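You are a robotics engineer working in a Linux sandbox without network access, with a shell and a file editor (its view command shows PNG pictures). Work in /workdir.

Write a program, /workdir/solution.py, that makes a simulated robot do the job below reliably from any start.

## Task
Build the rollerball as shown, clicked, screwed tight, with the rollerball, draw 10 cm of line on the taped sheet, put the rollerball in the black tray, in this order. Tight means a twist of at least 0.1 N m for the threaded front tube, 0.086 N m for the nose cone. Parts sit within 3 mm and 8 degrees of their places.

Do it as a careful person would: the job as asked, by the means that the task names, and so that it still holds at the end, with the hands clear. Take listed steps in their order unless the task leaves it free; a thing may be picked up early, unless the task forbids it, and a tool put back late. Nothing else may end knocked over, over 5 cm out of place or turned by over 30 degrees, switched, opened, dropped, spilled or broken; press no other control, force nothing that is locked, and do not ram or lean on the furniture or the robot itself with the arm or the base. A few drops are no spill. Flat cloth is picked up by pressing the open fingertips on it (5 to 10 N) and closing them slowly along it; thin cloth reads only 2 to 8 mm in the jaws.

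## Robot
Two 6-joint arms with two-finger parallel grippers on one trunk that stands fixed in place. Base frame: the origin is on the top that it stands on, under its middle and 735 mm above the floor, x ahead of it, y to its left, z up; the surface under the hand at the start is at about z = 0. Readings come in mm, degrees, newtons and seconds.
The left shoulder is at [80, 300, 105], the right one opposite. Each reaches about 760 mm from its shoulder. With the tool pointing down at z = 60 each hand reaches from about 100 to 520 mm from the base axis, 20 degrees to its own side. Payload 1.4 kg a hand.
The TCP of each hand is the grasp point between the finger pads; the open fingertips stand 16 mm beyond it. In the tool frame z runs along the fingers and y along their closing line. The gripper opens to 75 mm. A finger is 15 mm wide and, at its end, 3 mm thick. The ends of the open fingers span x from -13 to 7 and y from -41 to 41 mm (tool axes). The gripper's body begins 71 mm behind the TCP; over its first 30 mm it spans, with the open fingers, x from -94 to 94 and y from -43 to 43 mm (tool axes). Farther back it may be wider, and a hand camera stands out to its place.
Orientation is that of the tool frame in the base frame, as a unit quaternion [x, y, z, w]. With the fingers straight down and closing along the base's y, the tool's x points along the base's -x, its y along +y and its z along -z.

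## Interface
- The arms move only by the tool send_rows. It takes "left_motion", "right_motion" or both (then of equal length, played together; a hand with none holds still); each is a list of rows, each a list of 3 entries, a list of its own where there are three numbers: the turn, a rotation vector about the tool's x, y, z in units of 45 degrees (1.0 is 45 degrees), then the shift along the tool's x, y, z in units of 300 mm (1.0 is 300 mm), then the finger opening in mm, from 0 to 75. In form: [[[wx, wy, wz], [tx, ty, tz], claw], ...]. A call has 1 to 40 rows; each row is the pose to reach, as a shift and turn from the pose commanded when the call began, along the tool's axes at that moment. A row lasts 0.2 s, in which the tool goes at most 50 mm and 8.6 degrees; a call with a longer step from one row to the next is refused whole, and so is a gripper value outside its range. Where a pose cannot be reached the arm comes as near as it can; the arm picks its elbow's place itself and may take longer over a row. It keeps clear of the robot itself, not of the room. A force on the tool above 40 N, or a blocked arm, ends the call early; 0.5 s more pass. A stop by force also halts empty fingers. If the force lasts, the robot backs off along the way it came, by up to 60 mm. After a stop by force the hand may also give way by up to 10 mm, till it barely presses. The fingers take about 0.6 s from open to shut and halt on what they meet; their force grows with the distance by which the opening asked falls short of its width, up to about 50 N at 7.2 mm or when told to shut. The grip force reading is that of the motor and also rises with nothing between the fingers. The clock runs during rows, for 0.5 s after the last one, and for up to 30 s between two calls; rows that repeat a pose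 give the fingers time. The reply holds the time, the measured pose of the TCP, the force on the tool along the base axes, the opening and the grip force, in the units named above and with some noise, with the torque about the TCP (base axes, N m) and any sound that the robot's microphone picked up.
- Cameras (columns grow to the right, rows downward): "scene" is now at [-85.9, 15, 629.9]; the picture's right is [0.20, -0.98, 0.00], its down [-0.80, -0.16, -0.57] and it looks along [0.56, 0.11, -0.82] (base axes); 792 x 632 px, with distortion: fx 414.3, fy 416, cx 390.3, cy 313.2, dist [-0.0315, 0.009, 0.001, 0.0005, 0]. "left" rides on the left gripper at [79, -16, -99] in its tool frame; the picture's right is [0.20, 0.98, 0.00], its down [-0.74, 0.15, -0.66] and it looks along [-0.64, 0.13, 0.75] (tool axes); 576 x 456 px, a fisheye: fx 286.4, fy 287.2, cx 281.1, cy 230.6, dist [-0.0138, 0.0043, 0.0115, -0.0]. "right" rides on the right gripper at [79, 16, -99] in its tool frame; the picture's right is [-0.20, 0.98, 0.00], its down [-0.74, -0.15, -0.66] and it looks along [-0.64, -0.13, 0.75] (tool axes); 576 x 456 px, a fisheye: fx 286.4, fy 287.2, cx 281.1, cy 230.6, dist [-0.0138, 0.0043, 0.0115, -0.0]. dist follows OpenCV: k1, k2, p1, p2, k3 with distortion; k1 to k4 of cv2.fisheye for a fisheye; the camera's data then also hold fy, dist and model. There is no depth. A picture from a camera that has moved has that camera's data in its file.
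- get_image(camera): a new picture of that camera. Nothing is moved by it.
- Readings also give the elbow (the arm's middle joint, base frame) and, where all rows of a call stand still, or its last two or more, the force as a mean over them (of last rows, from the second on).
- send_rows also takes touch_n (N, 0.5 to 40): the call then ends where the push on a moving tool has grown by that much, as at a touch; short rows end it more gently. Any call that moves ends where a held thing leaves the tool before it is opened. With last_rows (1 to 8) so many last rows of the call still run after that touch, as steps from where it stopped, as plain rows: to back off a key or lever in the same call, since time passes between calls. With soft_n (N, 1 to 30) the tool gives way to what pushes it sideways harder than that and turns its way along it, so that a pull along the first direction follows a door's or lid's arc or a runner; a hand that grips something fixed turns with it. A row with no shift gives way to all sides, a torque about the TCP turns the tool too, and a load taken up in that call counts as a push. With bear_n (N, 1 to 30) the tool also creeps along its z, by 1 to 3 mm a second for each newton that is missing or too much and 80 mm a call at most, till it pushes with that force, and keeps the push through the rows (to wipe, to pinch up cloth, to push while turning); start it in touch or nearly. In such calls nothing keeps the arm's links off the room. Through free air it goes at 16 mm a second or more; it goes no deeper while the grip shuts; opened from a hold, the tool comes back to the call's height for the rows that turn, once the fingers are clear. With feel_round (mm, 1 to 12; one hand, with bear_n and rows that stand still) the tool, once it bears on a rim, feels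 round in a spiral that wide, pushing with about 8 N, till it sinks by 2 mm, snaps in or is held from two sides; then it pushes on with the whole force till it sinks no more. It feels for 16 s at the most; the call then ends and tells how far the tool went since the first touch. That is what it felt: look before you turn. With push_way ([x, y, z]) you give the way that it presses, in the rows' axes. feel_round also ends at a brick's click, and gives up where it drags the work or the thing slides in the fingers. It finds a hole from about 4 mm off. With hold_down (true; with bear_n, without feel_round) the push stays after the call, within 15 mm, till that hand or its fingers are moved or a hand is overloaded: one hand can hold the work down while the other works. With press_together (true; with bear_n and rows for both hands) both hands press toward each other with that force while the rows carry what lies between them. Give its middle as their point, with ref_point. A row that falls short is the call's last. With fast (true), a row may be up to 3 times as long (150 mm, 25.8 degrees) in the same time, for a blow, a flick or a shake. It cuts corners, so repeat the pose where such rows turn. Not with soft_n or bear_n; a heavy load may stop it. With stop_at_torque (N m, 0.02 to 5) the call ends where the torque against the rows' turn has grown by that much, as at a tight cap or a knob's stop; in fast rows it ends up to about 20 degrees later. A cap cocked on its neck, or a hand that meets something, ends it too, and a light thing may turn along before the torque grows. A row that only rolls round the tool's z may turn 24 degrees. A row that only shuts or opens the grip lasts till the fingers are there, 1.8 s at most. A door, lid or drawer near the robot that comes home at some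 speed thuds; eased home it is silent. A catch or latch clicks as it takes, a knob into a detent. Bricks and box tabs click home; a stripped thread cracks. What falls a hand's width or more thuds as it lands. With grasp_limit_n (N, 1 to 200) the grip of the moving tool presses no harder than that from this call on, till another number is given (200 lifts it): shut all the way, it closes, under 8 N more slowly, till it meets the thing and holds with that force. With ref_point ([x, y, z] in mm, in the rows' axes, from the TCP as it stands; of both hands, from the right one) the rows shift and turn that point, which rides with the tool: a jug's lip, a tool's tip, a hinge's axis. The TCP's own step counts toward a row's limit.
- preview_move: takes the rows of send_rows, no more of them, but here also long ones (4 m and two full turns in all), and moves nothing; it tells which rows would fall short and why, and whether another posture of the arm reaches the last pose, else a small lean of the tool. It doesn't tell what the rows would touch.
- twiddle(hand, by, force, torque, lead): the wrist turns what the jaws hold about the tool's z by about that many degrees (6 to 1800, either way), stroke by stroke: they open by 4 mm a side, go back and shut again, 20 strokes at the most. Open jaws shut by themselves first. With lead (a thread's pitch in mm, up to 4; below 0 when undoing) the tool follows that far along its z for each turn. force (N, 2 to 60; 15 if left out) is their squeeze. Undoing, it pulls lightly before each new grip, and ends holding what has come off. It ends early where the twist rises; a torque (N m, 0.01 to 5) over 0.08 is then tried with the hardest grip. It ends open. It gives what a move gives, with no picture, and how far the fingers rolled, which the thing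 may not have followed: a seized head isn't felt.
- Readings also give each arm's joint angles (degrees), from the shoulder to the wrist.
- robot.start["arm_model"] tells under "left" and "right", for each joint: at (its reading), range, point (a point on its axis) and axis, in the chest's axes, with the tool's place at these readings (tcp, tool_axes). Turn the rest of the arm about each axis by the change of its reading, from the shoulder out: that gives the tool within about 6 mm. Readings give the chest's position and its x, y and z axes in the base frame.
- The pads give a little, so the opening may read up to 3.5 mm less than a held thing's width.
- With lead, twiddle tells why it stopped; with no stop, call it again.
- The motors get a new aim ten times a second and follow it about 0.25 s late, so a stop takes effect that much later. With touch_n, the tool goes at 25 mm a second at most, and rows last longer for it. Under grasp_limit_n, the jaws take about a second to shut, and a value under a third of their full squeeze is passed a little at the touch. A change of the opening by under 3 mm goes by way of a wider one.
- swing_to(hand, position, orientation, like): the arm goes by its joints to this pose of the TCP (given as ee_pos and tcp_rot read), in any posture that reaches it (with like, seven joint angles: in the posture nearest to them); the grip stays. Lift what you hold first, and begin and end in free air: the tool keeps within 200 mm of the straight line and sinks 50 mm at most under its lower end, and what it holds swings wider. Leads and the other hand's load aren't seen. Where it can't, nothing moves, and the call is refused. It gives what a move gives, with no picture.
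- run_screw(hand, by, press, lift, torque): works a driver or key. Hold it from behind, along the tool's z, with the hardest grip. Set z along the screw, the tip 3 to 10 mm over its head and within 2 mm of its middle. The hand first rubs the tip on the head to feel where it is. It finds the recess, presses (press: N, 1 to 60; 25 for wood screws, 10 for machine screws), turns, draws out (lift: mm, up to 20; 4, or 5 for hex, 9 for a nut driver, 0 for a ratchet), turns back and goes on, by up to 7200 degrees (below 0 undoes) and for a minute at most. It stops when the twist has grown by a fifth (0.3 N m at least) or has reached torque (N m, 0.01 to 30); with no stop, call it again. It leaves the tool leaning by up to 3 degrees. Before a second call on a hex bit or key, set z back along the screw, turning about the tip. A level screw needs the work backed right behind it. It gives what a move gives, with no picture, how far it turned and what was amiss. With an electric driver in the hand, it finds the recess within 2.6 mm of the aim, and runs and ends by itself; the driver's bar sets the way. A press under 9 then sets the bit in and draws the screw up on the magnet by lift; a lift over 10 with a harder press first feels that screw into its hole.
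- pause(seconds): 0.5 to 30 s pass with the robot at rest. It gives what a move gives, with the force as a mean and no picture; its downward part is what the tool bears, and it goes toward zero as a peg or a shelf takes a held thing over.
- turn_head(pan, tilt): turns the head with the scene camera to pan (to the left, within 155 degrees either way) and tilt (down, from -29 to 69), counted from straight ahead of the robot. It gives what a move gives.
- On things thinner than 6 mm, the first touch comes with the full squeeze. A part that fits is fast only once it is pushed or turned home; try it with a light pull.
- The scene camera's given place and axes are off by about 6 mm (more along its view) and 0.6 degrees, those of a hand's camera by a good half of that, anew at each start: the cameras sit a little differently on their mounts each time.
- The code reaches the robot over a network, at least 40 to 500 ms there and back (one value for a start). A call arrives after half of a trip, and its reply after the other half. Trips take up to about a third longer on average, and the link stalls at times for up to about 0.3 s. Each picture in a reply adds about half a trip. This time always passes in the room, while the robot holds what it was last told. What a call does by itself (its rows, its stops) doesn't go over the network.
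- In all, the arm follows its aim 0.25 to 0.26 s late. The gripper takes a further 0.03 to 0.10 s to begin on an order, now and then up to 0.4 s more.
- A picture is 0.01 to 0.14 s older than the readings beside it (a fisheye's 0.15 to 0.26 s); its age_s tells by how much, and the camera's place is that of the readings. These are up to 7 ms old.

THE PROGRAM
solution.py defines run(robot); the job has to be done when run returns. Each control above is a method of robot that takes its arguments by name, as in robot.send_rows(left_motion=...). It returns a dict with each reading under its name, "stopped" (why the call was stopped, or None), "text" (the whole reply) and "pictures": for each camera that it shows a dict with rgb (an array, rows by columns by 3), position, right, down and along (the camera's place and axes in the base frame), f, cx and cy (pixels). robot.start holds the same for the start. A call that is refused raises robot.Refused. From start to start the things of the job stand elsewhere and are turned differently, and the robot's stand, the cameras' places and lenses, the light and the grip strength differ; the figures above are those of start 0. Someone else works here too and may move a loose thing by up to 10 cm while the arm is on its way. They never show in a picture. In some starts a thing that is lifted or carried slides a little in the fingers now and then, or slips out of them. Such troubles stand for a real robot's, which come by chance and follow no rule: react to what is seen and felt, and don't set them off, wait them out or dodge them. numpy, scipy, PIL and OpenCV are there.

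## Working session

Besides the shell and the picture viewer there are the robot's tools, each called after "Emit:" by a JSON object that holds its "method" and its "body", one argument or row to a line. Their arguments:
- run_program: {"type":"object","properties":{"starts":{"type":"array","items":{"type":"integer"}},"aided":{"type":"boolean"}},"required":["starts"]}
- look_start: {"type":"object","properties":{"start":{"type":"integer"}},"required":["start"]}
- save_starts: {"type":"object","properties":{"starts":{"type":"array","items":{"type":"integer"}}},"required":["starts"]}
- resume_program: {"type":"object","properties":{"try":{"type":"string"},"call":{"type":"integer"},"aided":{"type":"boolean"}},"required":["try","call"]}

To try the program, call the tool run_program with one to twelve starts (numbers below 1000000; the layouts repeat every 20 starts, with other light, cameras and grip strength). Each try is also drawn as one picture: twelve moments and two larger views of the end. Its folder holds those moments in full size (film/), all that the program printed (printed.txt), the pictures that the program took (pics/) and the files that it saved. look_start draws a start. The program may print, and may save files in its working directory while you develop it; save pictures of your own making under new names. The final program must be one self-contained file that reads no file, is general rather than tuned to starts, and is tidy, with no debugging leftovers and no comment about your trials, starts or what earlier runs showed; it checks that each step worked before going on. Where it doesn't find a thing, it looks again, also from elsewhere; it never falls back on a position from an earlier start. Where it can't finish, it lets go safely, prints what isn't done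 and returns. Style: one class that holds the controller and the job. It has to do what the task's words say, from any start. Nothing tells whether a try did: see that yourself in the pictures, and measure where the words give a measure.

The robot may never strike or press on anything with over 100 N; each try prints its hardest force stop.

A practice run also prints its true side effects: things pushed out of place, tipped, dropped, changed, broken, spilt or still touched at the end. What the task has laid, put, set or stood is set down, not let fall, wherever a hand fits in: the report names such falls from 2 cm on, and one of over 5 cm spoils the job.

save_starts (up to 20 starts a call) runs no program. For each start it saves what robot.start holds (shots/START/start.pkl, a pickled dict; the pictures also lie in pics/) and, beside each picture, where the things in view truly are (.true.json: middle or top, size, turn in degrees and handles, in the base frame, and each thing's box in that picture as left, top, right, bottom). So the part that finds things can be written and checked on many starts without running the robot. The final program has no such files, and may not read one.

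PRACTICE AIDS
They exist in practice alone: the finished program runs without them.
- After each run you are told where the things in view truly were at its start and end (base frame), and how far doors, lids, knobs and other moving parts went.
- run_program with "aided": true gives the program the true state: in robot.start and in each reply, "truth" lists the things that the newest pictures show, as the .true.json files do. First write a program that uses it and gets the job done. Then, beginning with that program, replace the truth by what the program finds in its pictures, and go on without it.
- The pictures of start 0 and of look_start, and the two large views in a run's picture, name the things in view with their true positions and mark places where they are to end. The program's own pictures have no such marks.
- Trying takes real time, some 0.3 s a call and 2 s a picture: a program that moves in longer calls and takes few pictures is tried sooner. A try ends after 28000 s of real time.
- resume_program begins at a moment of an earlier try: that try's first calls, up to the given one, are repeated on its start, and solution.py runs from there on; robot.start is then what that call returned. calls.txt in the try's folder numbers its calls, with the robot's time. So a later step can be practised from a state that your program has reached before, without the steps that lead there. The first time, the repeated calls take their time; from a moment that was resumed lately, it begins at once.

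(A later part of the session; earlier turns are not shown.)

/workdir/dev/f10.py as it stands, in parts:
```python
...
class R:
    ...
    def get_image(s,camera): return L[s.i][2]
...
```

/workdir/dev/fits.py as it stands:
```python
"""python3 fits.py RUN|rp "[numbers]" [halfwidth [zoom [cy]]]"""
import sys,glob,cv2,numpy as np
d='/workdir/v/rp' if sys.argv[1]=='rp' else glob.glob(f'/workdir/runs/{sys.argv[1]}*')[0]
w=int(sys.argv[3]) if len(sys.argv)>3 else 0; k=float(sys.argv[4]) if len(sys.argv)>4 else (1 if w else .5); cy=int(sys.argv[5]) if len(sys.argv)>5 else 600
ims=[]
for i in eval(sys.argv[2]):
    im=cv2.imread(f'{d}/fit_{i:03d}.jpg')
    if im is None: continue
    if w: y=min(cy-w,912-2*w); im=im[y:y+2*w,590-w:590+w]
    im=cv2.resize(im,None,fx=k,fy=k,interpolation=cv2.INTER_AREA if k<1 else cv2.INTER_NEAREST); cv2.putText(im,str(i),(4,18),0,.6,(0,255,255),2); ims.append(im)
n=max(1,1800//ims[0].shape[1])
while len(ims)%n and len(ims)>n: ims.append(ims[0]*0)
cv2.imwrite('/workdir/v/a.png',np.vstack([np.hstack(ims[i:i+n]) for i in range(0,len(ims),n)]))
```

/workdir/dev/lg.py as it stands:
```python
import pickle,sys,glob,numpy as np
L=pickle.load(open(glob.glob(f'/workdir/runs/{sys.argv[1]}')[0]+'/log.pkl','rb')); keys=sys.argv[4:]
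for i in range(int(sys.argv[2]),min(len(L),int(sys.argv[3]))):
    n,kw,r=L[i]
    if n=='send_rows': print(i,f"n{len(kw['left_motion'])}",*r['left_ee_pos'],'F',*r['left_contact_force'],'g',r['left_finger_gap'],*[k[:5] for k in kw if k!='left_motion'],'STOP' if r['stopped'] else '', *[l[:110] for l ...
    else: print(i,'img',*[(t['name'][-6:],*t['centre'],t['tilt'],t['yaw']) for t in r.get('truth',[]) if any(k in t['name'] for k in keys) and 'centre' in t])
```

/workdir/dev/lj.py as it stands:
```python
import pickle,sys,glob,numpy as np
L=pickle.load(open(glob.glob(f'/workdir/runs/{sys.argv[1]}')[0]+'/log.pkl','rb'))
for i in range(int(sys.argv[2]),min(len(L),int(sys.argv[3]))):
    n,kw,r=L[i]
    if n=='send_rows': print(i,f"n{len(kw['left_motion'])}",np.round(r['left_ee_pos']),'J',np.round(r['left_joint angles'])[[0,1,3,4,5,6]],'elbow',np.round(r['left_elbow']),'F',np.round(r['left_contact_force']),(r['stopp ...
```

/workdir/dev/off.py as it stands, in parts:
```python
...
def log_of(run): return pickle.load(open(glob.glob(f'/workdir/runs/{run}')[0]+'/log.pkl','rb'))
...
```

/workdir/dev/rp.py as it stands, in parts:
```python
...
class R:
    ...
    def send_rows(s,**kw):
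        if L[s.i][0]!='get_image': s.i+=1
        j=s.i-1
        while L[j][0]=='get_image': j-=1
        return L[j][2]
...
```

```bash
cd /workdir/dev; python3 lg.py 033_start407 326 352 rollerb cone| cut -c1-200;  python3 lg.py 033_start410 345 363 rollerb cone| cut -c1-200
```

```text
326 n3 221.3 104.7 154.9 F -1.0 1.2 -1.2 g 31.1 grasp 
327 n3 221.1 106.2 197.0 F -0.3 0.3 -1.1 g 31.1 
328 n10 211.5 105.3 213.0 F -0.1 -1.0 1.8 g 43.0 
329 n2 213.8 103.6 185.9 F -0.6 -1.3 0.9 g 43.0 
330 img ('e cone', 220.0, 110.0, 145.0, 0, 161.0) ('erball', 220.0, 110.0, 54.0, 0, -91.0)
331 n5 215.1 105.1 73.7 F 0.9 2.6 -2.0 g 43.0 
332 img ('e cone', 220.0, 110.0, 145.0, 0, 161.0) ('erball', 220.0, 110.0, 54.0, 0, -91.0)
333 n2 212.5 102.3 75.2 F 0.4 2.0 -0.7 g 43.0 
334 n2 213.4 103.0 75.5 F -1.0 0.3 0.1 g 43.0 
335 n2 213.4 103.1 70.4 F 0.6 -3.5 1.1 g 43.0 touch 
336 n3 213.7 103.3 70.3 F 0.2 -0.5 0.2 g 18.5 grasp 
337 n6 213.2 105.5 109.7 F 0.6 0.0 -1.9 g 18.5 
338 img ('e cone', 220.0, 114.0, 184.0, 1, 162.0) ('erball', 219.0, 113.0, 93.0, 1, -90.0)
339 n23 242.4 -3.5 107.6 F -0.4 2.6 -1.1 g 18.5 
340 n3 241.9 -19.6 95.7 F -0.6 1.8 -0.9 g 18.5 
341 n2 243.0 -18.8 68.1 F -0.1 4.9 -0.7 g 18.5 
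342 n2 244.2 -18.3 38.6 F -0.8 -0.1 -0.4 g 18.5 touch 
343 n2 244.2 -20.2 22.7 F -1.3 -0.4 -0.8 g 18.5 touch STOP
344 n2 244.8 -19.6 23.0 F 0.1 1.2 -1.8 g 18.5 touch STOP
345 n3 244.9 -20.9 23.7 F 0.3 1.8 -0.6 g 31.5 grasp 
346 n2 244.7 -20.4 48.1 F 0.2 -0.7 -1.1 g 31.5 
347 n3 244.7 -18.7 92.6 F -0.2 -1.2 -1.1 g 31.5 
348 n7 247.9 -18.9 96.8 F 1.3 -2.8 0.0 g 42.3 
349 n2 248.4 -19.2 85.4 F -1.6 3.3 -0.3 g 42.3 
350 img ('e cone', 157.0, -32.0, 10.0, 90, 89.0) ('erball', 249.0, -33.0, 10.0, 90, -90.0)
351 n3 249.0 -19.0 85.3 F 0.6 0.2 -1.1 g 42.3 grasp 
345 img ('e cone', 270.0, 210.0, 145.0, 0, 168.0) ('erball', 270.0, 210.0, 54.0, 0, -92.0)
346 n2 265.0 210.3 67.3 F 0.1 -1.4 -0.1 g 42.5 
347 n2 264.4 209.7 63.3 F 0.8 0.5 -0.1 g 42.5 touch 
348 n3 264.5 209.9 63.4 F 0.2 -0.4 0.2 g 18.9 grasp 
349 n6 264.2 209.1 101.6 F 0.4 0.6 -1.4 g 18.9 
350 img ('e cone', 270.0, 209.0, 183.0, 0, 168.0) ('erball', 269.0, 210.0, 91.0, 0, -92.0)
351 n23 298.1 107.6 98.6 F -0.4 2.5 -1.0 g 18.9 
352 n3 298.7 94.4 88.3 F -0.3 2.4 -1.3 g 18.9 
353 n2 298.6 94.4 66.5 F -0.9 2.9 -0.6 g 18.9 
354 n2 299.3 95.2 36.8 F 1.6 -0.8 -0.5 g 18.9 touch 
355 n2 299.4 95.4 18.2 F -1.0 -0.9 -0.5 g 18.9 touch STOP
356 n2 299.2 95.7 18.1 F -0.1 0.9 -0.7 g 18.9 touch STOP
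357 n3 299.0 95.8 18.2 F 0.0 0.1 0.5 g 31.9 grasp 
358 n2 299.7 95.2 42.2 F -0.2 -1.1 -0.8 g 31.9 
359 n3 299.9 94.7 88.7 F -0.2 -0.5 -0.9 g 31.9 
360 n7 301.9 98.4 89.9 F 2.5 -3.0 1.3 g 42.8 
361 n2 301.8 96.5 78.5 F -0.8 0.8 2.1 g 42.8 
362 img ('e cone', 251.0, 26.0, 10.0, 90, 151.0) ('erball', 300.0, 103.0, 11.0, 90, 148.0)
```

```bash
cd /workdir/dev; python3 lg.py 033_start409 380 394 rollerb cone| cut -c1-200; python3 lg.py 033_start409 425 445 rollerb cone| cut -c1-200; sed -n 384,396p ../runs/033_start409/calls.txt | cut -c1-150; ls ../runs/033_start409; cat rp.py | head -20
```

```text
380 img ('e cone', 269.0, 160.0, 185.0, 0, -153.0) ('erball', 269.0, 161.0, 93.0, 0, -90.0)
381 n23 300.2 64.5 108.4 F -1.3 0.7 0.4 g 18.4 
382 n4 302.4 42.7 90.2 F 1.5 -1.7 -0.2 g 18.4 
383 n2 303.3 42.7 70.8 F -0.7 2.9 -0.9 g 18.4 
384 n2 302.1 43.2 42.8 F -0.6 0.2 0.2 g 18.4 touch 
385 n2 302.9 43.8 29.6 F 0.0 -0.4 -1.3 g 18.4 touch STOP
386 n2 302.9 44.4 23.1 F -0.7 2.5 0.5 g 18.4 touch STOP
387 n2 303.4 44.6 22.9 F -0.5 0.7 0.6 g 18.4 touch STOP
388 n3 303.3 44.7 22.8 F -0.1 0.8 0.2 g 31.5 grasp 
389 n2 303.7 43.9 45.3 F -0.8 -0.1 -1.5 g 31.5 
390 n3 303.4 43.6 90.6 F -0.6 0.3 -1.5 g 31.5 
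391 n7 306.2 48.2 94.4 F 0.2 -1.3 -0.4 g 42.6 
392 n2 306.3 47.8 78.2 F 0.1 -0.1 1.6 g 42.6 
393 img ('e cone', 235.0, 5.0, 10.0, 90, 106.0) ('erball', 324.0, 28.0, 11.0, 90, 105.0)
425 n2 304.3 -12.8 22.0 F 0.0 -0.1 1.4 g 43.0 touch 
426 n2 305.2 -12.4 21.9 F -0.2 -0.9 0.2 g 43.0 touch STOP
427 n2 304.8 -12.4 20.9 F -0.1 -0.8 0.2 g 43.0 touch 
428 n3 304.0 -12.3 20.1 F 1.3 -1.9 0.2 g 17.2 grasp 
429 n6 305.4 -13.7 59.9 F 0.6 -1.2 -1.2 g 17.2 
430 img ('e cone', 256.0, 49.0, 49.0, 91, 40.0) ('erball', 312.0, -23.0, 51.0, 91, 38.0)
431 n3 305.2 -14.5 91.4 F -2.7 2.5 -1.8 g 17.2 
432 n15 305.8 46.4 90.9 F 2.0 -2.4 -0.6 g 17.2 
433 n2 307.3 44.7 67.3 F 1.5 -2.3 -0.2 g 17.2 
434 n3 305.6 42.0 37.7 F -0.3 0.1 0.3 g 17.2 touch 
435 n2 304.2 44.5 17.2 F -1.8 1.3 0.1 g 17.2 touch STOP
436 n2 304.7 44.8 17.2 F -2.7 1.8 0.2 g 17.2 touch STOP
437 n3 304.4 45.0 16.9 F -0.3 0.4 1.0 g 32.2 grasp 
438 n2 306.1 44.6 39.7 F -0.2 -0.4 -1.1 g 32.2 
439 n3 305.2 43.6 91.0 F -0.3 1.0 -2.1 g 32.2 
440 n23 275.4 74.7 92.0 F -0.2 -0.4 -0.3 g 43.2 
441 n23 300.9 54.1 89.6 F 1.4 -1.7 0.0 g 43.2 
442 n3 304.7 47.2 91.7 F 0.7 0.6 0.0 g 43.2 
443 n2 304.6 46.2 79.6 F -2.1 3.4 -1.8 g 43.2 
444 img ('e cone', 238.0, 36.0, 10.0, 90, 63.0) ('erball', 319.0, -7.0, 11.0, 90, 62.0)
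384 587.8 s send_rows
385 589.2 s send_rows
386 590.8 s send_rows
387 591.9 s send_rows
388 593.3 s send_rows
389 594.3 s send_rows
390 595.5 s send_rows
391 597.5 s send_rows
392 598.5 s send_rows
393 598.6 s get_image
394 600.5 s send_rows
395 602.2 s send_rows
396 606.7 s send_rows
calls.txt
film
film.png
fit_001.jpg
fit_002.jpg
fit_003.jpg
fit_004.jpg
fit_005.jpg
fit_006.jpg
fit_007.jpg
fit_008.jpg
fit_009.jpg
fit_010.jpg
fit_011.jpg
fit_012.jpg
fit_013.jpg
fit_014.jpg
fit_015.jpg
fit_016.jpg
fit_017.jpg
fit_018.jpg
fit_019.jpg
fit_020.jpg
fit_021.jpg
fit_022.jpg
fit_023.jpg
fit_024.jpg
fit_025.jpg
fit_026.jpg
fit_027.jpg
fit_028.jpg
fit_029.jpg
fit_030.jpg
fit_031.jpg
fit_032.jpg
fit_033.jpg
fit_034.jpg
fit_035.jpg
fit_036.jpg
fit_037.jpg
fit_038.jpg
fit_039.jpg
fit_040.jpg
fit_041.jpg
fit_042.jpg
fit_043.jpg
fit_044.jpg
fit_045.jpg
fit_046.jpg
fit_047.jpg
fit_048.jpg
fit_049.jpg
fit_050.jpg
fit_051.jpg
fit_052.jpg
fit_053.jpg
fit_054.jpg
fit_055.jpg
fit_056.jpg
fit_057.jpg
fit_058.jpg
fit_059.jpg
fit_060.jpg
fit_061.jpg
fit_062.jpg
fit_063.jpg
fit_064.jpg
fit_065.jpg
fit_066.jpg
fit_067.jpg
fit_068.jpg
fit_069.jpg
fit_070.jpg
fit_071.jpg
fit_072.jpg
fit_073.jpg
fit_074.jpg
fit_075.jpg
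fit_076.jpg
fit_077.jpg
fit_078.jpg
fit_079.jpg
fit_080.jpg
fit_081.jpg
fit_082.jpg
fit_083.jpg
fit_084.jpg
fit_085.jpg
fit_086.jpg
fit_087.jpg
fit_088.jpg
fit_089.jpg
fit_090.jpg
fit_091.jpg
fit_092.jpg
fit_093.jpg
fit_094.jpg
fit_095.jpg
fit_096.jpg
fit_097.jpg
fit_098.jpg
fit_099.jpg
fit_100.jpg
fit_101.jpg
fit_102.jpg
fit_103.jpg
fit_104.jpg
fit_105.jpg
fit_106.jpg
fit_107.jpg
fit_108.jpg
fit_109.jpg
fit_110.jpg
fit_111.jpg
fit_112.jpg
fit_113.jpg
fit_114.jpg
fit_115.jpg
fit_116.jpg
fit_117.jpg
fit_118.jpg
fit_119.jpg
fit_120.jpg
fit_121.jpg
fit_122.jpg
fit_123.jpg
fit_124.jpg
fit_125.jpg
fit_126.jpg
fit_127.jpg
fit_128.jpg
fit_129.jpg
fit_130.jpg
fit_131.jpg
fit_132.jpg
fit_133.jpg
fit_134.jpg
fit_135.jpg
fit_136.jpg
fit_137.jpg
log.pkl
out.txt
pics
printed.txt
solution.py
"""replay: python3 rp.py RUN  -> runs /workdir/solution.py against the pictures of a logged run"""
import sys,glob,pickle,os,runpy
d=glob.glob(f'/workdir/runs/{sys.argv[1]}*')[0]; L=pickle.load(open(d+'/log.pkl','rb'))
class R:
    replay=1; Refused=type('Refused',(Exception,),{})
    def __init__(s): s.start=L[0][2]; s.i=1
    def get_image(s,camera):
        while L[s.i][0]!='get_image': s.i+=1
        s.i+=1; s.sync(); return L[s.i-1][2]
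    def sync(s):
        j=s.i-1
        while L[j][0]=='get_image': j-=1
        import inspect
        f=inspect.currentframe()
        while f is not None:
            o=f.f_locals.get('self')
            if hasattr(o,'note'): o.note(L[j][2]); break
            f=f.f_back
    def send_rows(s,**kw):
        if L[s.i][0]!='get_image': s.i+=1
```

```bash
cd /workdir/dev; cp ../solution.py /tmp/sol_033.py; cat > ../solution.py <<'E'
import numpy as np
from scipy.spatial.transform import Rotation
def run(robot):
    z=[[0,0,0],[0,0,0]]
    def show(tag):
        r=robot.get_image(camera='left')
        print(tag,r['time'],[(t['name'][-4:],t['centre'],t['tilt'],t['yaw']) for t in r['truth'] if t['name'] in('rollerball','nose cone')])
    show('held')
    r=robot.send_rows(left_motion=[z+[25]]*3); print(r['left_finger_gap']); show('open')
    for k in range(3): r=robot.pause(seconds=0.7); show('wait')
    R=Rotation.from_quat(r['left_tcp_rot']).as_matrix(); up=R.T@[0,0,1.]
    r=robot.send_rows(left_motion=[[[0,0,0],(up*k*8/300).tolist(),25] for k in (1,2,3,4,4)]); show('up')
    for k in range(4): r=robot.pause(seconds=1); show('wait')
E
```

```text
(no output)
```

Emit:
{"method": "resume_program", "body": {
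  "try": "runs/033_start409",
  "call": 387,
  "aided": true
}}

```text
start 409: the program crashed; ended at 592 s after 1 calls; force stops 0; side effects: gp barrel is still touched; gp band is still touched; gp front is still touched; picture: runs/034_start409/film.png
truly, at the start (base frame, mm): brass balance weight middle [262.0, 273.0, 36.0], turned -53.0 degrees; black grip sleeve middle [277.0, 339.0, 39.0], turned -53.0 degrees; white ring middle [209.0, 343.0, 29.0], turned -53.0 degrees; ink refill middle [224.0, 410.0, 68.0], turned -53.0 degrees; threaded front tube middle [251.0, 375.0, 52.0], turned -53.0 degrees; nose cone middle [235.0, 308.0, 39.0], turned -53.0 degrees; rollerball middle [270.0, 160.0, 54.0], turned -90.0 degrees; taped sheet middle [290.0, 25.0, 0.0], its own corners [[202.0, 87.0, 0.0], [202.0, -37.0, 0.0], [378.0, -37.0, 0.0], [378.0, 87.0, 0.0]], 100% lying open; tray top [427.0, 71.0, 4.0], turned -84.0 degrees; square water flask middle [420.0, -330.0, 31.0], turned -90.0 degrees; flask cap middle [420.0, -260.0, 8.0], turned -90.0 degrees; mixing dish middle [420.0, -410.0, 9.0], turned -90.0 degrees; paint caddy middle [275.0, -340.0, 14.0], turned -90.0 degrees; pen parts board middle [243.0, 341.0, 18.0], turned -53.0 degrees; medium blue brush middle [323.0, -152.0, 18.0], turned -90.0 degrees; thin red brush middle [323.0, -116.0, 17.0], turned -90.0 degrees
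truly, at the end (base frame, mm): red band middle [287.0, 26.0, 11.0], turned 132.0 degrees; black grip sleeve middle [266.0, 7.0, 10.0], turned 132.0 degrees; threaded front tube middle [266.0, 7.0, 10.0], turned 133.0 degrees; rollerball middle [311.0, 48.0, 11.0], turned 132.0 degrees; taped sheet middle [290.0, 25.0, 0.0], its own corners [[202.0, 87.0, 0.0], [202.0, -37.0, 0.0], [378.0, -37.0, 0.0], [378.0, 87.0, 0.0]], 100% lying open; tray top [427.0, 71.0, 4.0], turned -84.0 degrees; square water flask middle [420.0, -330.0, 31.0], turned -90.0 degrees; thick black brush middle [323.0, -80.0, 19.0], turned -90.0 degrees; black tray middle [427.0, 71.0, 8.0], turned -84.0 degrees; flask cap middle [420.0, -260.0, 8.0], turned -90.0 degrees; brush rest middle [303.0, -115.0, 9.0], turned -90.0 degrees; thin red brush middle [323.0, -116.0, 17.0], turned -90.0 degrees; mixing dish middle [420.0, -410.0, 9.0], turned -90.0 degrees; paint caddy middle [275.0, -340.0, 14.0], turned -90.0 degrees; medium blue brush middle [323.0, -152.0, 18.0], turned -90.0 degrees; leaflet middle [644.0, -345.0, 133.0], turned -90.0 degrees
Traceback (most recent call last):
  File "solution.py", line 8, in run
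    show('held')
    ~~~~^^^^^^^^
  File "solution.py", line 7, in show
    print(tag,r['time'],[(t['name'][-4:],t['centre'],t['tilt'],t['yaw']) for t in r['truth'] if t['name'] in('rollerball','nose cone')])
              ~^^^^^^^^
KeyError: 'time'
```

```bash
cd /workdir/dev; sed -i "s/r\['time'\],/r.get('time'),/" ../solution.py
```

```text
(no output)
```

Emit:
{"method": "resume_program", "body": {
  "try": "runs/033_start409",
  "call": 387,
  "aided": true
}}

```text
start 409: the program ran to its end; ended at 607 s after 19 calls; force stops 0; side effects: none; picture: runs/035_start409/film.png
truly, at the start (base frame, mm): brass balance weight middle [262.0, 273.0, 36.0], turned -53.0 degrees; black grip sleeve middle [277.0, 339.0, 39.0], turned -53.0 degrees; white ring middle [209.0, 343.0, 29.0], turned -53.0 degrees; ink refill middle [224.0, 410.0, 68.0], turned -53.0 degrees; threaded front tube middle [251.0, 375.0, 52.0], turned -53.0 degrees; nose cone middle [235.0, 308.0, 39.0], turned -53.0 degrees; rollerball middle [270.0, 160.0, 54.0], turned -90.0 degrees; taped sheet middle [290.0, 25.0, 0.0], its own corners [[202.0, 87.0, 0.0], [202.0, -37.0, 0.0], [378.0, -37.0, 0.0], [378.0, 87.0, 0.0]], 100% lying open; tray top [427.0, 71.0, 4.0], turned -84.0 degrees; square water flask middle [420.0, -330.0, 31.0], turned -90.0 degrees; flask cap middle [420.0, -260.0, 8.0], turned -90.0 degrees; mixing dish middle [420.0, -410.0, 9.0], turned -90.0 degrees; paint caddy middle [275.0, -340.0, 14.0], turned -90.0 degrees; pen parts board middle [243.0, 341.0, 18.0], turned -53.0 degrees; medium blue brush middle [323.0, -152.0, 18.0], turned -90.0 degrees; thin red brush middle [323.0, -116.0, 17.0], turned -90.0 degrees
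truly, at the end (base frame, mm): red band middle [293.0, 18.0, 11.0], turned 98.0 degrees; black grip sleeve middle [265.0, 14.0, 10.0], turned 98.0 degrees; white ring middle [249.0, 12.0, 10.0], turned 98.0 degrees; threaded front tube middle [265.0, 14.0, 10.0], turned 98.0 degrees; nose cone middle [235.0, 10.0, 10.0], turned 99.0 degrees; rollerball middle [326.0, 23.0, 11.0], turned 98.0 degrees; taped sheet middle [290.0, 25.0, 0.0], its own corners [[202.0, 87.0, 0.0], [202.0, -37.0, 0.0], [378.0, -37.0, 0.0], [378.0, 87.0, 0.0]], 100% lying open; tray top [427.0, 71.0, 4.0], turned -84.0 degrees; square water flask middle [420.0, -330.0, 31.0], turned -90.0 degrees; thick black brush middle [323.0, -80.0, 19.0], turned -90.0 degrees; flask cap middle [420.0, -260.0, 8.0], turned -90.0 degrees; black tray middle [427.0, 71.0, 8.0], turned -84.0 degrees; thin red brush middle [323.0, -116.0, 17.0], turned -90.0 degrees; brush rest middle [303.0, -115.0, 9.0], turned -90.0 degrees; mixing dish middle [420.0, -410.0, 9.0], turned -90.0 degrees; paint caddy middle [275.0, -340.0, 14.0], turned -90.0 degrees
held None [('ball', [311.0, 48.0, 11.0], 91, 132.0)]
24.6
open None [('ball', [313.0, 46.0, 11.0], 90, 130.0)]
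wait None [('ball', [313.0, 46.0, 11.0], 90, 130.0)]
wait None [('ball', [313.0, 46.0, 11.0], 90, 130.0)]
wait None [('ball', [313.0, 46.0, 11.0], 90, 130.0)]
up None [('cone', [241.0, -9.0, 10.0], 90, 126.0), ('ball', [316.0, 43.0, 11.0], 90, 125.0)]
wait None [('cone', [239.0, -5.0, 10.0], 90, 120.0), ('ball', [319.0, 39.0, 11.0], 90, 119.0)]
wait None [('cone', [237.0, 0.0, 10.0], 90, 112.0), ('ball', [322.0, 33.0, 11.0], 90, 111.0)]
wait None [('cone', [235.0, 5.0, 10.0], 90, 106.0), ('ball', [324.0, 28.0, 11.0], 90, 105.0)]
wait None [('cone', [235.0, 10.0, 10.0], 90, 99.0), ('ball', [325.0, 23.0, 11.0], 90, 98.0)]
```

```bash
cd /workdir/dev; cp /tmp/sol_033.py ../solution.py; python3 lg.py 033_start419 388 400 rollerb | cut -c1-160; python3 lg.py 033_start419 416 462 rollerb cone| cut -c1-160; grep -A22 "slipped" ../runs/033_start419/out.txt | grep -v "votes\|inspect" | cut -c1-250
```

```text
388 img ('erball', 303.0, 250.0, 11.0, 91, 173.0)
389 n6 303.1 257.2 193.2 F 0.3 0.8 -1.0 g 74.5 
390 n18 303.3 242.9 194.6 F -0.1 1.0 -0.3 g 42.6 
391 n5 302.4 241.3 79.4 F 1.2 0.6 0.7 g 42.6 
392 img ('erball', 303.0, 250.0, 11.0, 91, 173.0)
393 n6 300.7 250.8 46.4 F 2.1 0.3 0.8 g 42.6 
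394 n2 301.8 248.4 22.0 F 0.3 0.3 1.6 g 42.6 
395 img ('erball', 304.0, 250.0, 11.0, 91, 172.0)
396 n2 299.6 248.2 20.6 F 0.1 0.4 0.1 g 42.6 
397 n2 299.5 249.0 17.3 F 1.2 -0.7 1.0 g 42.6 touch 
398 n3 300.0 249.1 17.6 F -1.3 -0.2 1.2 g 17.4 grasp 
399 n6 300.2 249.3 56.9 F 0.7 0.1 1.0 g 0.0 STOP stopped in row 6 (left hand): the held thing left the tool; the commanded pose is now the measured one
416 img ('e cone', 290.0, 161.0, 10.0, 91, -9.0) ('erball', 303.0, 252.0, 11.0, 91, 173.0)
417 n6 301.0 258.2 191.3 F 0.2 -0.1 -1.6 g 75.0 
418 n2 301.2 258.1 198.9 F -0.6 0.6 -3.1 g 43.0 
419 n18 302.1 244.6 195.8 F -1.1 0.8 -0.6 g 43.0 
420 n5 303.9 243.3 78.7 F -0.6 0.5 1.5 g 43.0 
421 img ('e cone', 290.0, 161.0, 10.0, 91, -9.0) ('erball', 303.0, 252.0, 11.0, 91, 173.0)
422 n6 300.2 250.8 47.2 F 1.7 0.5 0.4 g 43.0 
423 n2 300.7 251.2 21.0 F 0.2 -0.2 1.2 g 43.0 
424 img ('e cone', 290.0, 161.0, 10.0, 91, -9.0) ('erball', 303.0, 252.0, 11.0, 91, 173.0)
425 n2 298.8 250.1 20.5 F 1.7 1.4 0.3 g 43.0 
426 n2 300.3 250.0 18.0 F -0.2 1.0 0.5 g 43.0 touch 
427 n2 299.1 250.1 16.9 F -0.6 -0.2 0.6 g 43.0 touch STOP
428 n3 299.5 250.0 17.2 F 0.4 0.9 0.9 g 17.2 grasp 
429 n6 299.9 250.6 56.1 F -0.2 0.6 -2.0 g 17.2 
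430 n3 299.4 250.5 91.3 F 0.5 -1.1 -0.6 g 17.2 
431 img ('erball', 303.0, 251.0, 84.0, 90, 172.0)
432 n16 241.4 227.1 143.4 F 1.2 -1.1 0.1 g 17.2 
433 img ('erball', 244.0, 232.0, 141.0, 172, -162.0)
434 n2 241.0 227.5 143.1 F 0.0 -1.1 -1.0 g 17.2 
435 n2 241.1 230.5 119.4 F -0.2 -0.5 0.6 g 17.2 touch 
436 n2 241.7 230.1 110.9 F -0.9 0.3 -0.2 g 17.2 touch STOP
437 n2 241.8 230.0 110.8 F 0.4 -1.3 -0.7 g 17.2 touch STOP
438 n30 360.7 238.6 109.1 F -4.0 0.6 3.5 g 17.2 bear_ push_ 
439 n3 362.3 236.5 132.7 F -0.5 -0.5 -1.3 g 17.2 
440 n23 311.8 300.8 108.0 F -1.8 0.1 -2.1 g 17.2 
441 n4 312.1 299.3 114.5 F -0.9 -0.3 -2.1 g 17.2 
442 img ('erball', 304.0, 298.0, 109.0, 120, -51.0)
443 n6 314.1 157.9 112.5 F -1.7 1.5 -1.2 g 17.2 
444 img ('erball', 306.0, 157.0, 107.0, 120, -50.0)
445 img ('erball', 306.0, 157.0, 107.0, 120, -50.0)
446 n23 248.7 215.0 138.7 F 1.3 -2.1 0.9 g 17.2 
447 n2 249.0 215.3 141.1 F 1.4 -1.5 -0.2 g 17.2 
448 img ('erball', 252.0, 221.0, 138.0, 165, -155.0)
449 n2 249.5 215.3 144.7 F 0.7 0.6 -1.7 g 17.2 
450 n2 248.5 214.5 121.0 F 0.5 -0.4 0.8 g 17.2 touch 
451 n2 248.9 216.7 109.1 F -0.1 -0.4 -0.5 g 17.2 touch STOP
452 n2 249.1 217.3 108.8 F 0.4 -0.5 -1.0 g 17.2 touch STOP
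453 n30 364.9 225.9 106.6 F -3.2 1.0 4.0 g 17.2 bear_ push_ 
454 n3 368.9 222.0 130.1 F -0.7 -0.5 -0.8 g 17.2 
455 n23 313.3 274.9 111.1 F 0.2 -0.9 -1.1 g 17.2 
456 n3 312.1 274.8 113.9 F 3.1 -0.4 0.0 g 17.2 
457 img ('erball', 304.0, 274.0, 108.0, 121, -48.0)
458 n6 387.6 357.4 194.6 F -1.9 0.8 -2.2 g 17.2 
459 img ('erball', 380.0, 356.0, 189.0, 112, -49.0)
460 n6 389.7 251.4 192.4 F 1.1 -0.1 0.0 g 17.2 
461 img ('erball', 382.0, 251.0, 186.0, 115, -64.0)
Trouble: the rollerball slipped from the fingers.
NOTE recover rollerball c 399 fit 93 
NOTE  -> [301. 217.   8.] -96 ([303.0, 252.0, 11.0], 91, 173.0)
  held rball 0.64 0.47 [ 48.1   0.1 -16.6] 119.4 17.2
  held rball 0.7 0.64 [ 48.3   0.2 -16.7] 119.6 17.2
  touch [0.76 4.74 2.29] [0.4, -1.3, -0.7]
  drawn [-0.83 11.93  1.4 ] [-4.0, 0.6, 3.5]
  valley [  5   5   5   5   2   2  58  87  58  69  90  74  78 102  87  71  44  80  54  59  64  85  14   5  21   1  11   2   3   2   1   1   2   2   2   2   1   2   1   2]
  valley [ 3  2  2  1  3  1 55 79 85 81 77 84 96 72 85 88 81 86 84 72 77 82 62 34 27 18  2  3  1  5  4  4  2  3  1  4  2  1  2  3]
line 74
Trouble: the line is too short.
NOTE recover rollerball c 444 fit 110 held
NOTE  -> [340. 157.  90.] 1 ([306.0, 157.0, 107.0], 120, -50.0)
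  held rball 0.56 0.45 [ 48.3   0.3 -17. ] 119.5 17.2
  held rball 0.77 0.67 [ 46.4   0.2 -16. ] 120.2 17.2
  touch [ 0.74  4.05 -0.31] [0.4, -0.5, -1.0]
  drawn [-7.32 11.52 -1.41] [-3.2, 1.0, 4.0]
  valley [ 4  4  4  4  1  6 67 53 63 83 78 71 46 35 89 59 79 76 55 75 77 32 82 60 87 52 88 70 43 79 98 91 82 93  6  3  2  2  1  2]
line 114
  fit114 c459 tray 0.27 slack [-0.27  0.03 -0.19 -0.3   0.43 -0.07]
```

```bash
cd /workdir/dev; for s in 413 416 402 414; do echo == $s; grep -B2 "is not where" ../runs/033_start$s/out.txt | grep "fit[0-9]" | cut -c1-120; done; python3 - <<'E'
import cv2,numpy as np
ims=[]
for s,k in ((413,37),(413,41),(416,31),(416,74),(402,73),(414,72)):
    im=cv2.imread(f'/workdir/runs/033_start{s}/fit_{k:03d}.jpg')[330:830,290:890].copy(); cv2.putText(im,f'{s} {k}',(4,18),0,.6,(0,255,255),2); ims.append(im)
cv2.imwrite('/workdir/v/a.png',np.vstack([np.hstack(ims[:3]),np.hstack(ims[3:])]))
E
```

```text
== 413
  fit37 c102 board 0.58 band 0.14 slack [-0.06  0.38  0.44  0.24  0.22 -0.  ]
  fit41 c118 board 0.69 band 0.18 slack [ 0.08 -0.16  0.02 -0.01 -0.06 -0.  ]
== 416
  fit31 c84 board 0.71 band 0.28 slack [ 0.01  0.02  0.03  0.06 -0.03  0.03]
  fit74 c283 board 0.87 cone 0.18 slack [-0.03 -0.03 -0.04  0.17 -0.23 -0.07]
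== 402
  fit73 c291 board 0.75 cone 0.23 slack [-0.01  0.03  0.02  0.03 -0.   -0.02]
  fit88 c407 rollerball 0.13 slack [-0.03  0.14  0.08 -0.02  0.08 -0.01]
  fit106 c460 rollerball 0.15 slack [ 0.02 -0.05 -0.05 -0.02 -0.1   0.  ]
  fit122 c508 rollerball 0.13 slack [ 0.01 -0.17 -0.14 -0.03 -0.07  0.  ]
== 414
  fit72 c253 board 0.72 cone 0.22 slack [ 0.    0.01  0.    0.02 -0.01 -0.  ]
```

View /workdir/v/a.png

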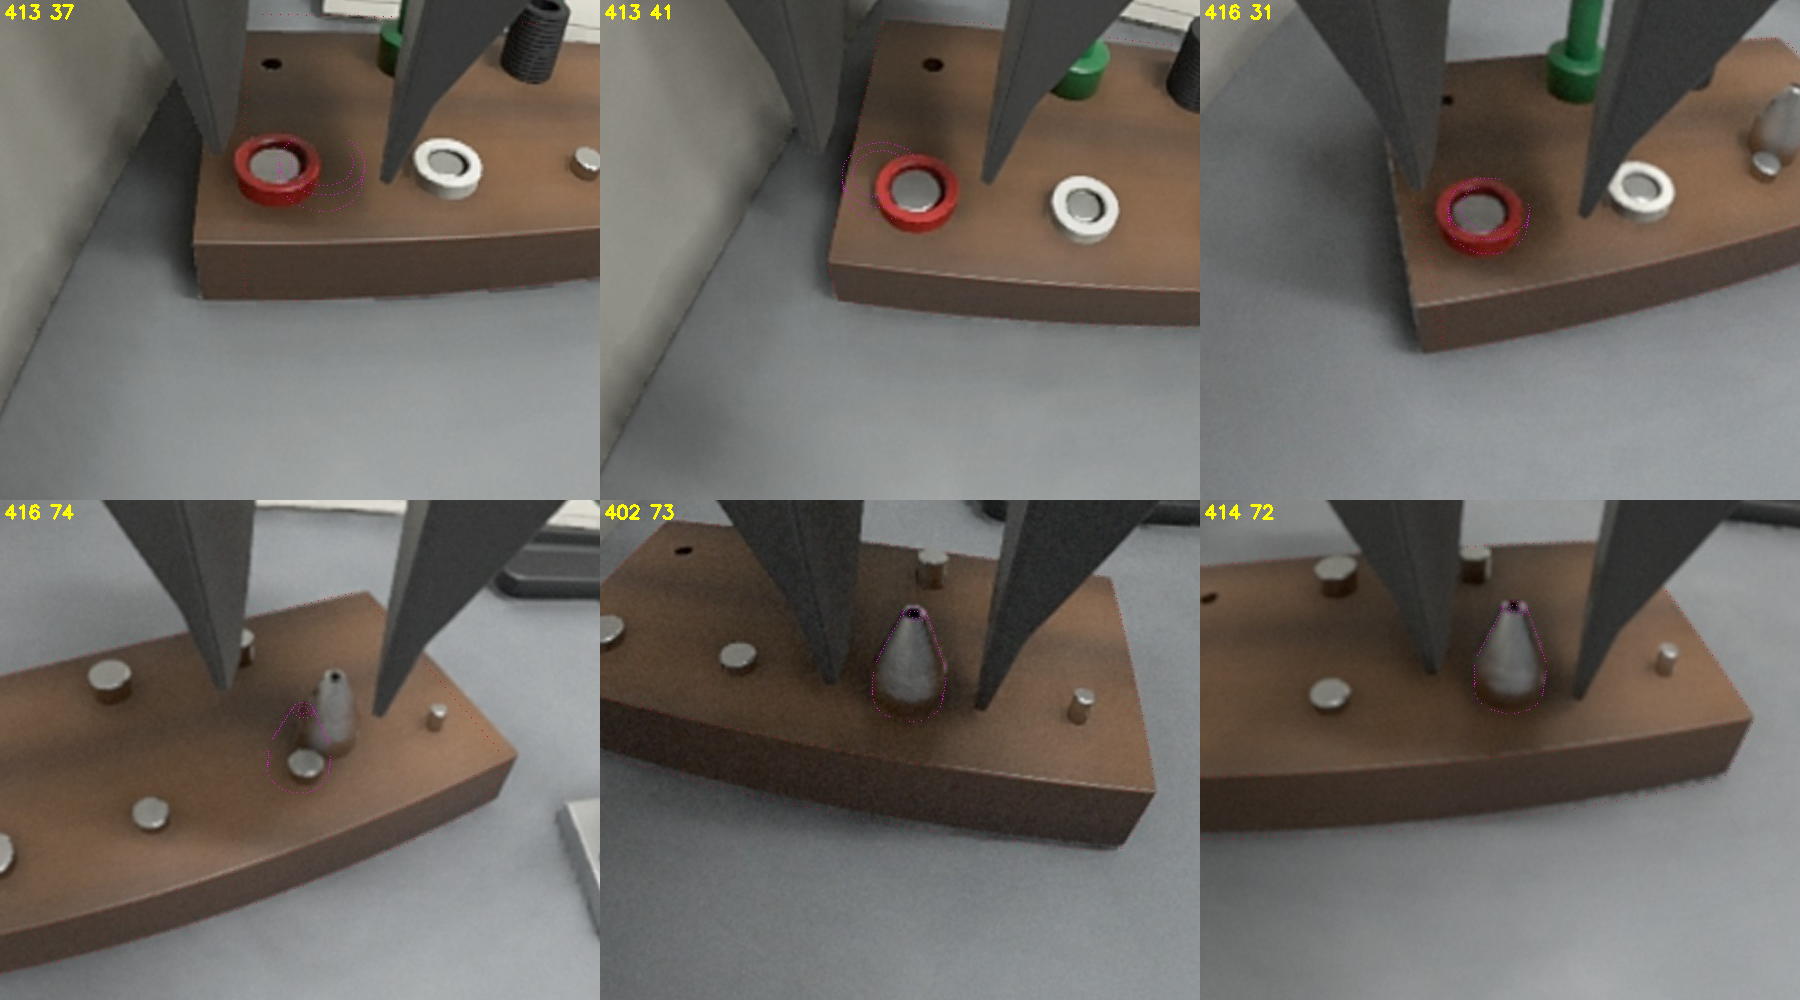

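```bash
cd /workdir/dev; python3 lj.py 033_start413 116 147 | cut -c1-170; python3 lg.py 033_start413 116 147 board | grep img; grep "leant\|touch\|against" ../runs/033_start413/calls.txt | head -3; python3 - <<'E'
from off import *
L=log_of('033_start413')
for i in range(118,147):
    t=[l for l in L[i][2]['text'].split('\n') if not l.startswith(('left_','right_','chest','head','time','left joints','stops'))]
    if L[i][0]=='send_rows' and t: print(i,t)
E
python3 fits.py 033_start413 "[13,14,15,16,17,25,26,27,28,36,37]" 0 0.39
```

```text
116 n9 [311. 385. 194.] J [-16.   4.  84.  86.  92.  -4.] elbow [ 96. 311. 368.] F [-4. -2. -2.] 
117 n6 [314. 385.  62.] J [-17.  12. 106.  63.  92.  -4.] elbow [131. 321. 363.] F [-0.  0.  1.] 
119 n3 [314. 385.  62.] J [-17.  12. 106.  63.  92.  -4.] elbow [131. 321. 363.] F [ 1. -1.  0.] 
120 n6 [309. 377. 190.] J [-16.   4.  85.  86.  90.  -5.] elbow [ 99. 311. 368.] F [-0. -5. -4.] 
121 n5 [318. 392. 195.] J [-13.   4.  84.  84.  94. -27.] elbow [ 96. 308. 368.] F [2. 1. 2.] 
122 n5 [317. 384.  92.] J [-13.  10. 102.  70.  92. -28.] elbow [124. 314. 365.] F [0. 0. 1.] 
124 n5 [316. 385. 191.] J [-12.   4.  85.  85.  92. -28.] elbow [ 96. 308. 368.] F [ 1. -0. -1.] 
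125 n11 [324. 340. 192.] J [-16.   1.  88.  84.  87.  36.] elbow [ 85. 307. 369.] F [ 5. -8.  3.] 
126 n5 [292. 338.  98.] J [-17.   6. 106.  76.  90.  42.] elbow [108. 314. 367.] F [  0. -19.  13.] 
127 n3 [292. 338.  98.] J [-17.   6. 106.  76.  90.  42.] elbow [108. 314. 367.] F [  1. -19.  12.] 
128 n5 [292. 341. 182.] J [-18.  -7.  98.  81.  89.  39.] elbow [ 48. 296. 367.] F [-1. -5. -5.] 
129 n15 [316. 394. 194.] J [-13.   4.  85.  85.  95. -28.] elbow [ 96. 308. 368.] F [-2. -2. -1.] 
130 n5 [316. 388.  90.] J [-13.  10. 102.  70.  92. -29.] elbow [125. 315. 365.] F [ 2. -1.  1.] 
131 n2 [315. 384.  88.] J [-13.  10. 102.  70.  92. -29.] elbow [126. 315. 365.] F [-1.  1.  1.] 
133 n5 [314. 383. 190.] J [-12.   4.  85.  85.  92. -28.] elbow [ 97. 308. 368.] F [-4. -1. -3.] 
134 n11 [324. 340. 193.] J [-16.   1.  87.  84.  88.  37.] elbow [ 85. 307. 369.] F [ 6. -6.  3.] 
135 n5 [293. 338.  94.] J [-16.   6. 106.  75.  90.  41.] elbow [108. 314. 367.] F [ -2. -18.   9.] 
136 n3 [293. 338.  94.] J [-16.   6. 106.  75.  90.  41.] elbow [107. 314. 367.] F [  1. -18.  10.] 
137 n5 [296. 340. 184.] J [-17.  -6.  96.  82.  89.  39.] elbow [ 52. 297. 367.] F [ 1. -5. -4.] 
138 n14 [316. 393. 194.] J [-12.   4.  85.  85.  95. -28.] elbow [ 96. 308. 368.] F [2. 1. 1.] 
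139 n5 [313. 385.  88.] J [-13.  10. 103.  70.  92. -29.] elbow [124. 315. 365.] F [-1. -1. -1.] 
141 n5 [315. 385. 190.] J [-13.   4.  85.  86.  92. -29.] elbow [ 98. 309. 368.] F [-0. -1. -0.] 
142 n11 [324. 340. 194.] J [-16.   1.  87.  84.  88.  36.] elbow [ 85. 307. 369.] F [ 7. -8.  3.] 
143 n5 [293. 335. 116.] J [-17.   4. 104.  78.  89.  41.] elbow [ 98. 311. 368.] F [-2. -1. -0.] : the force on the tool passed its limit at 40 N (th
144 n2 [319. 338. 166.] J [-16.   2.  93.  81.  87.  37.] elbow [ 88. 308. 369.] F [-2. -5. -4.] 
145 n3 [319. 338. 167.] J [-16.   2.  93.  81.  87.  37.] elbow [ 88. 308. 369.] F [-2. -3. -2.] 
146 n2 [321. 339. 194.] J [-16.   1.  87.  85.  87.  36.] elbow [ 85. 307. 369.] F [-1. -3. -4.] 
118 img (' board', 355.0, 326.0, 18.0, 0, -78.0)
123 img (' board', 355.0, 326.0, 18.0, 0, -78.0)
132 img (' board', 355.0, 326.0, 18.0, 0, -78.0)
140 img (' board', 355.0, 326.0, 18.0, 0, -78.0)
143 ['stopped in row 5 (left hand): the force on the tool passed its limit at 40 N (the readings are from after the stop); the commanded pose is now the measured one']
```

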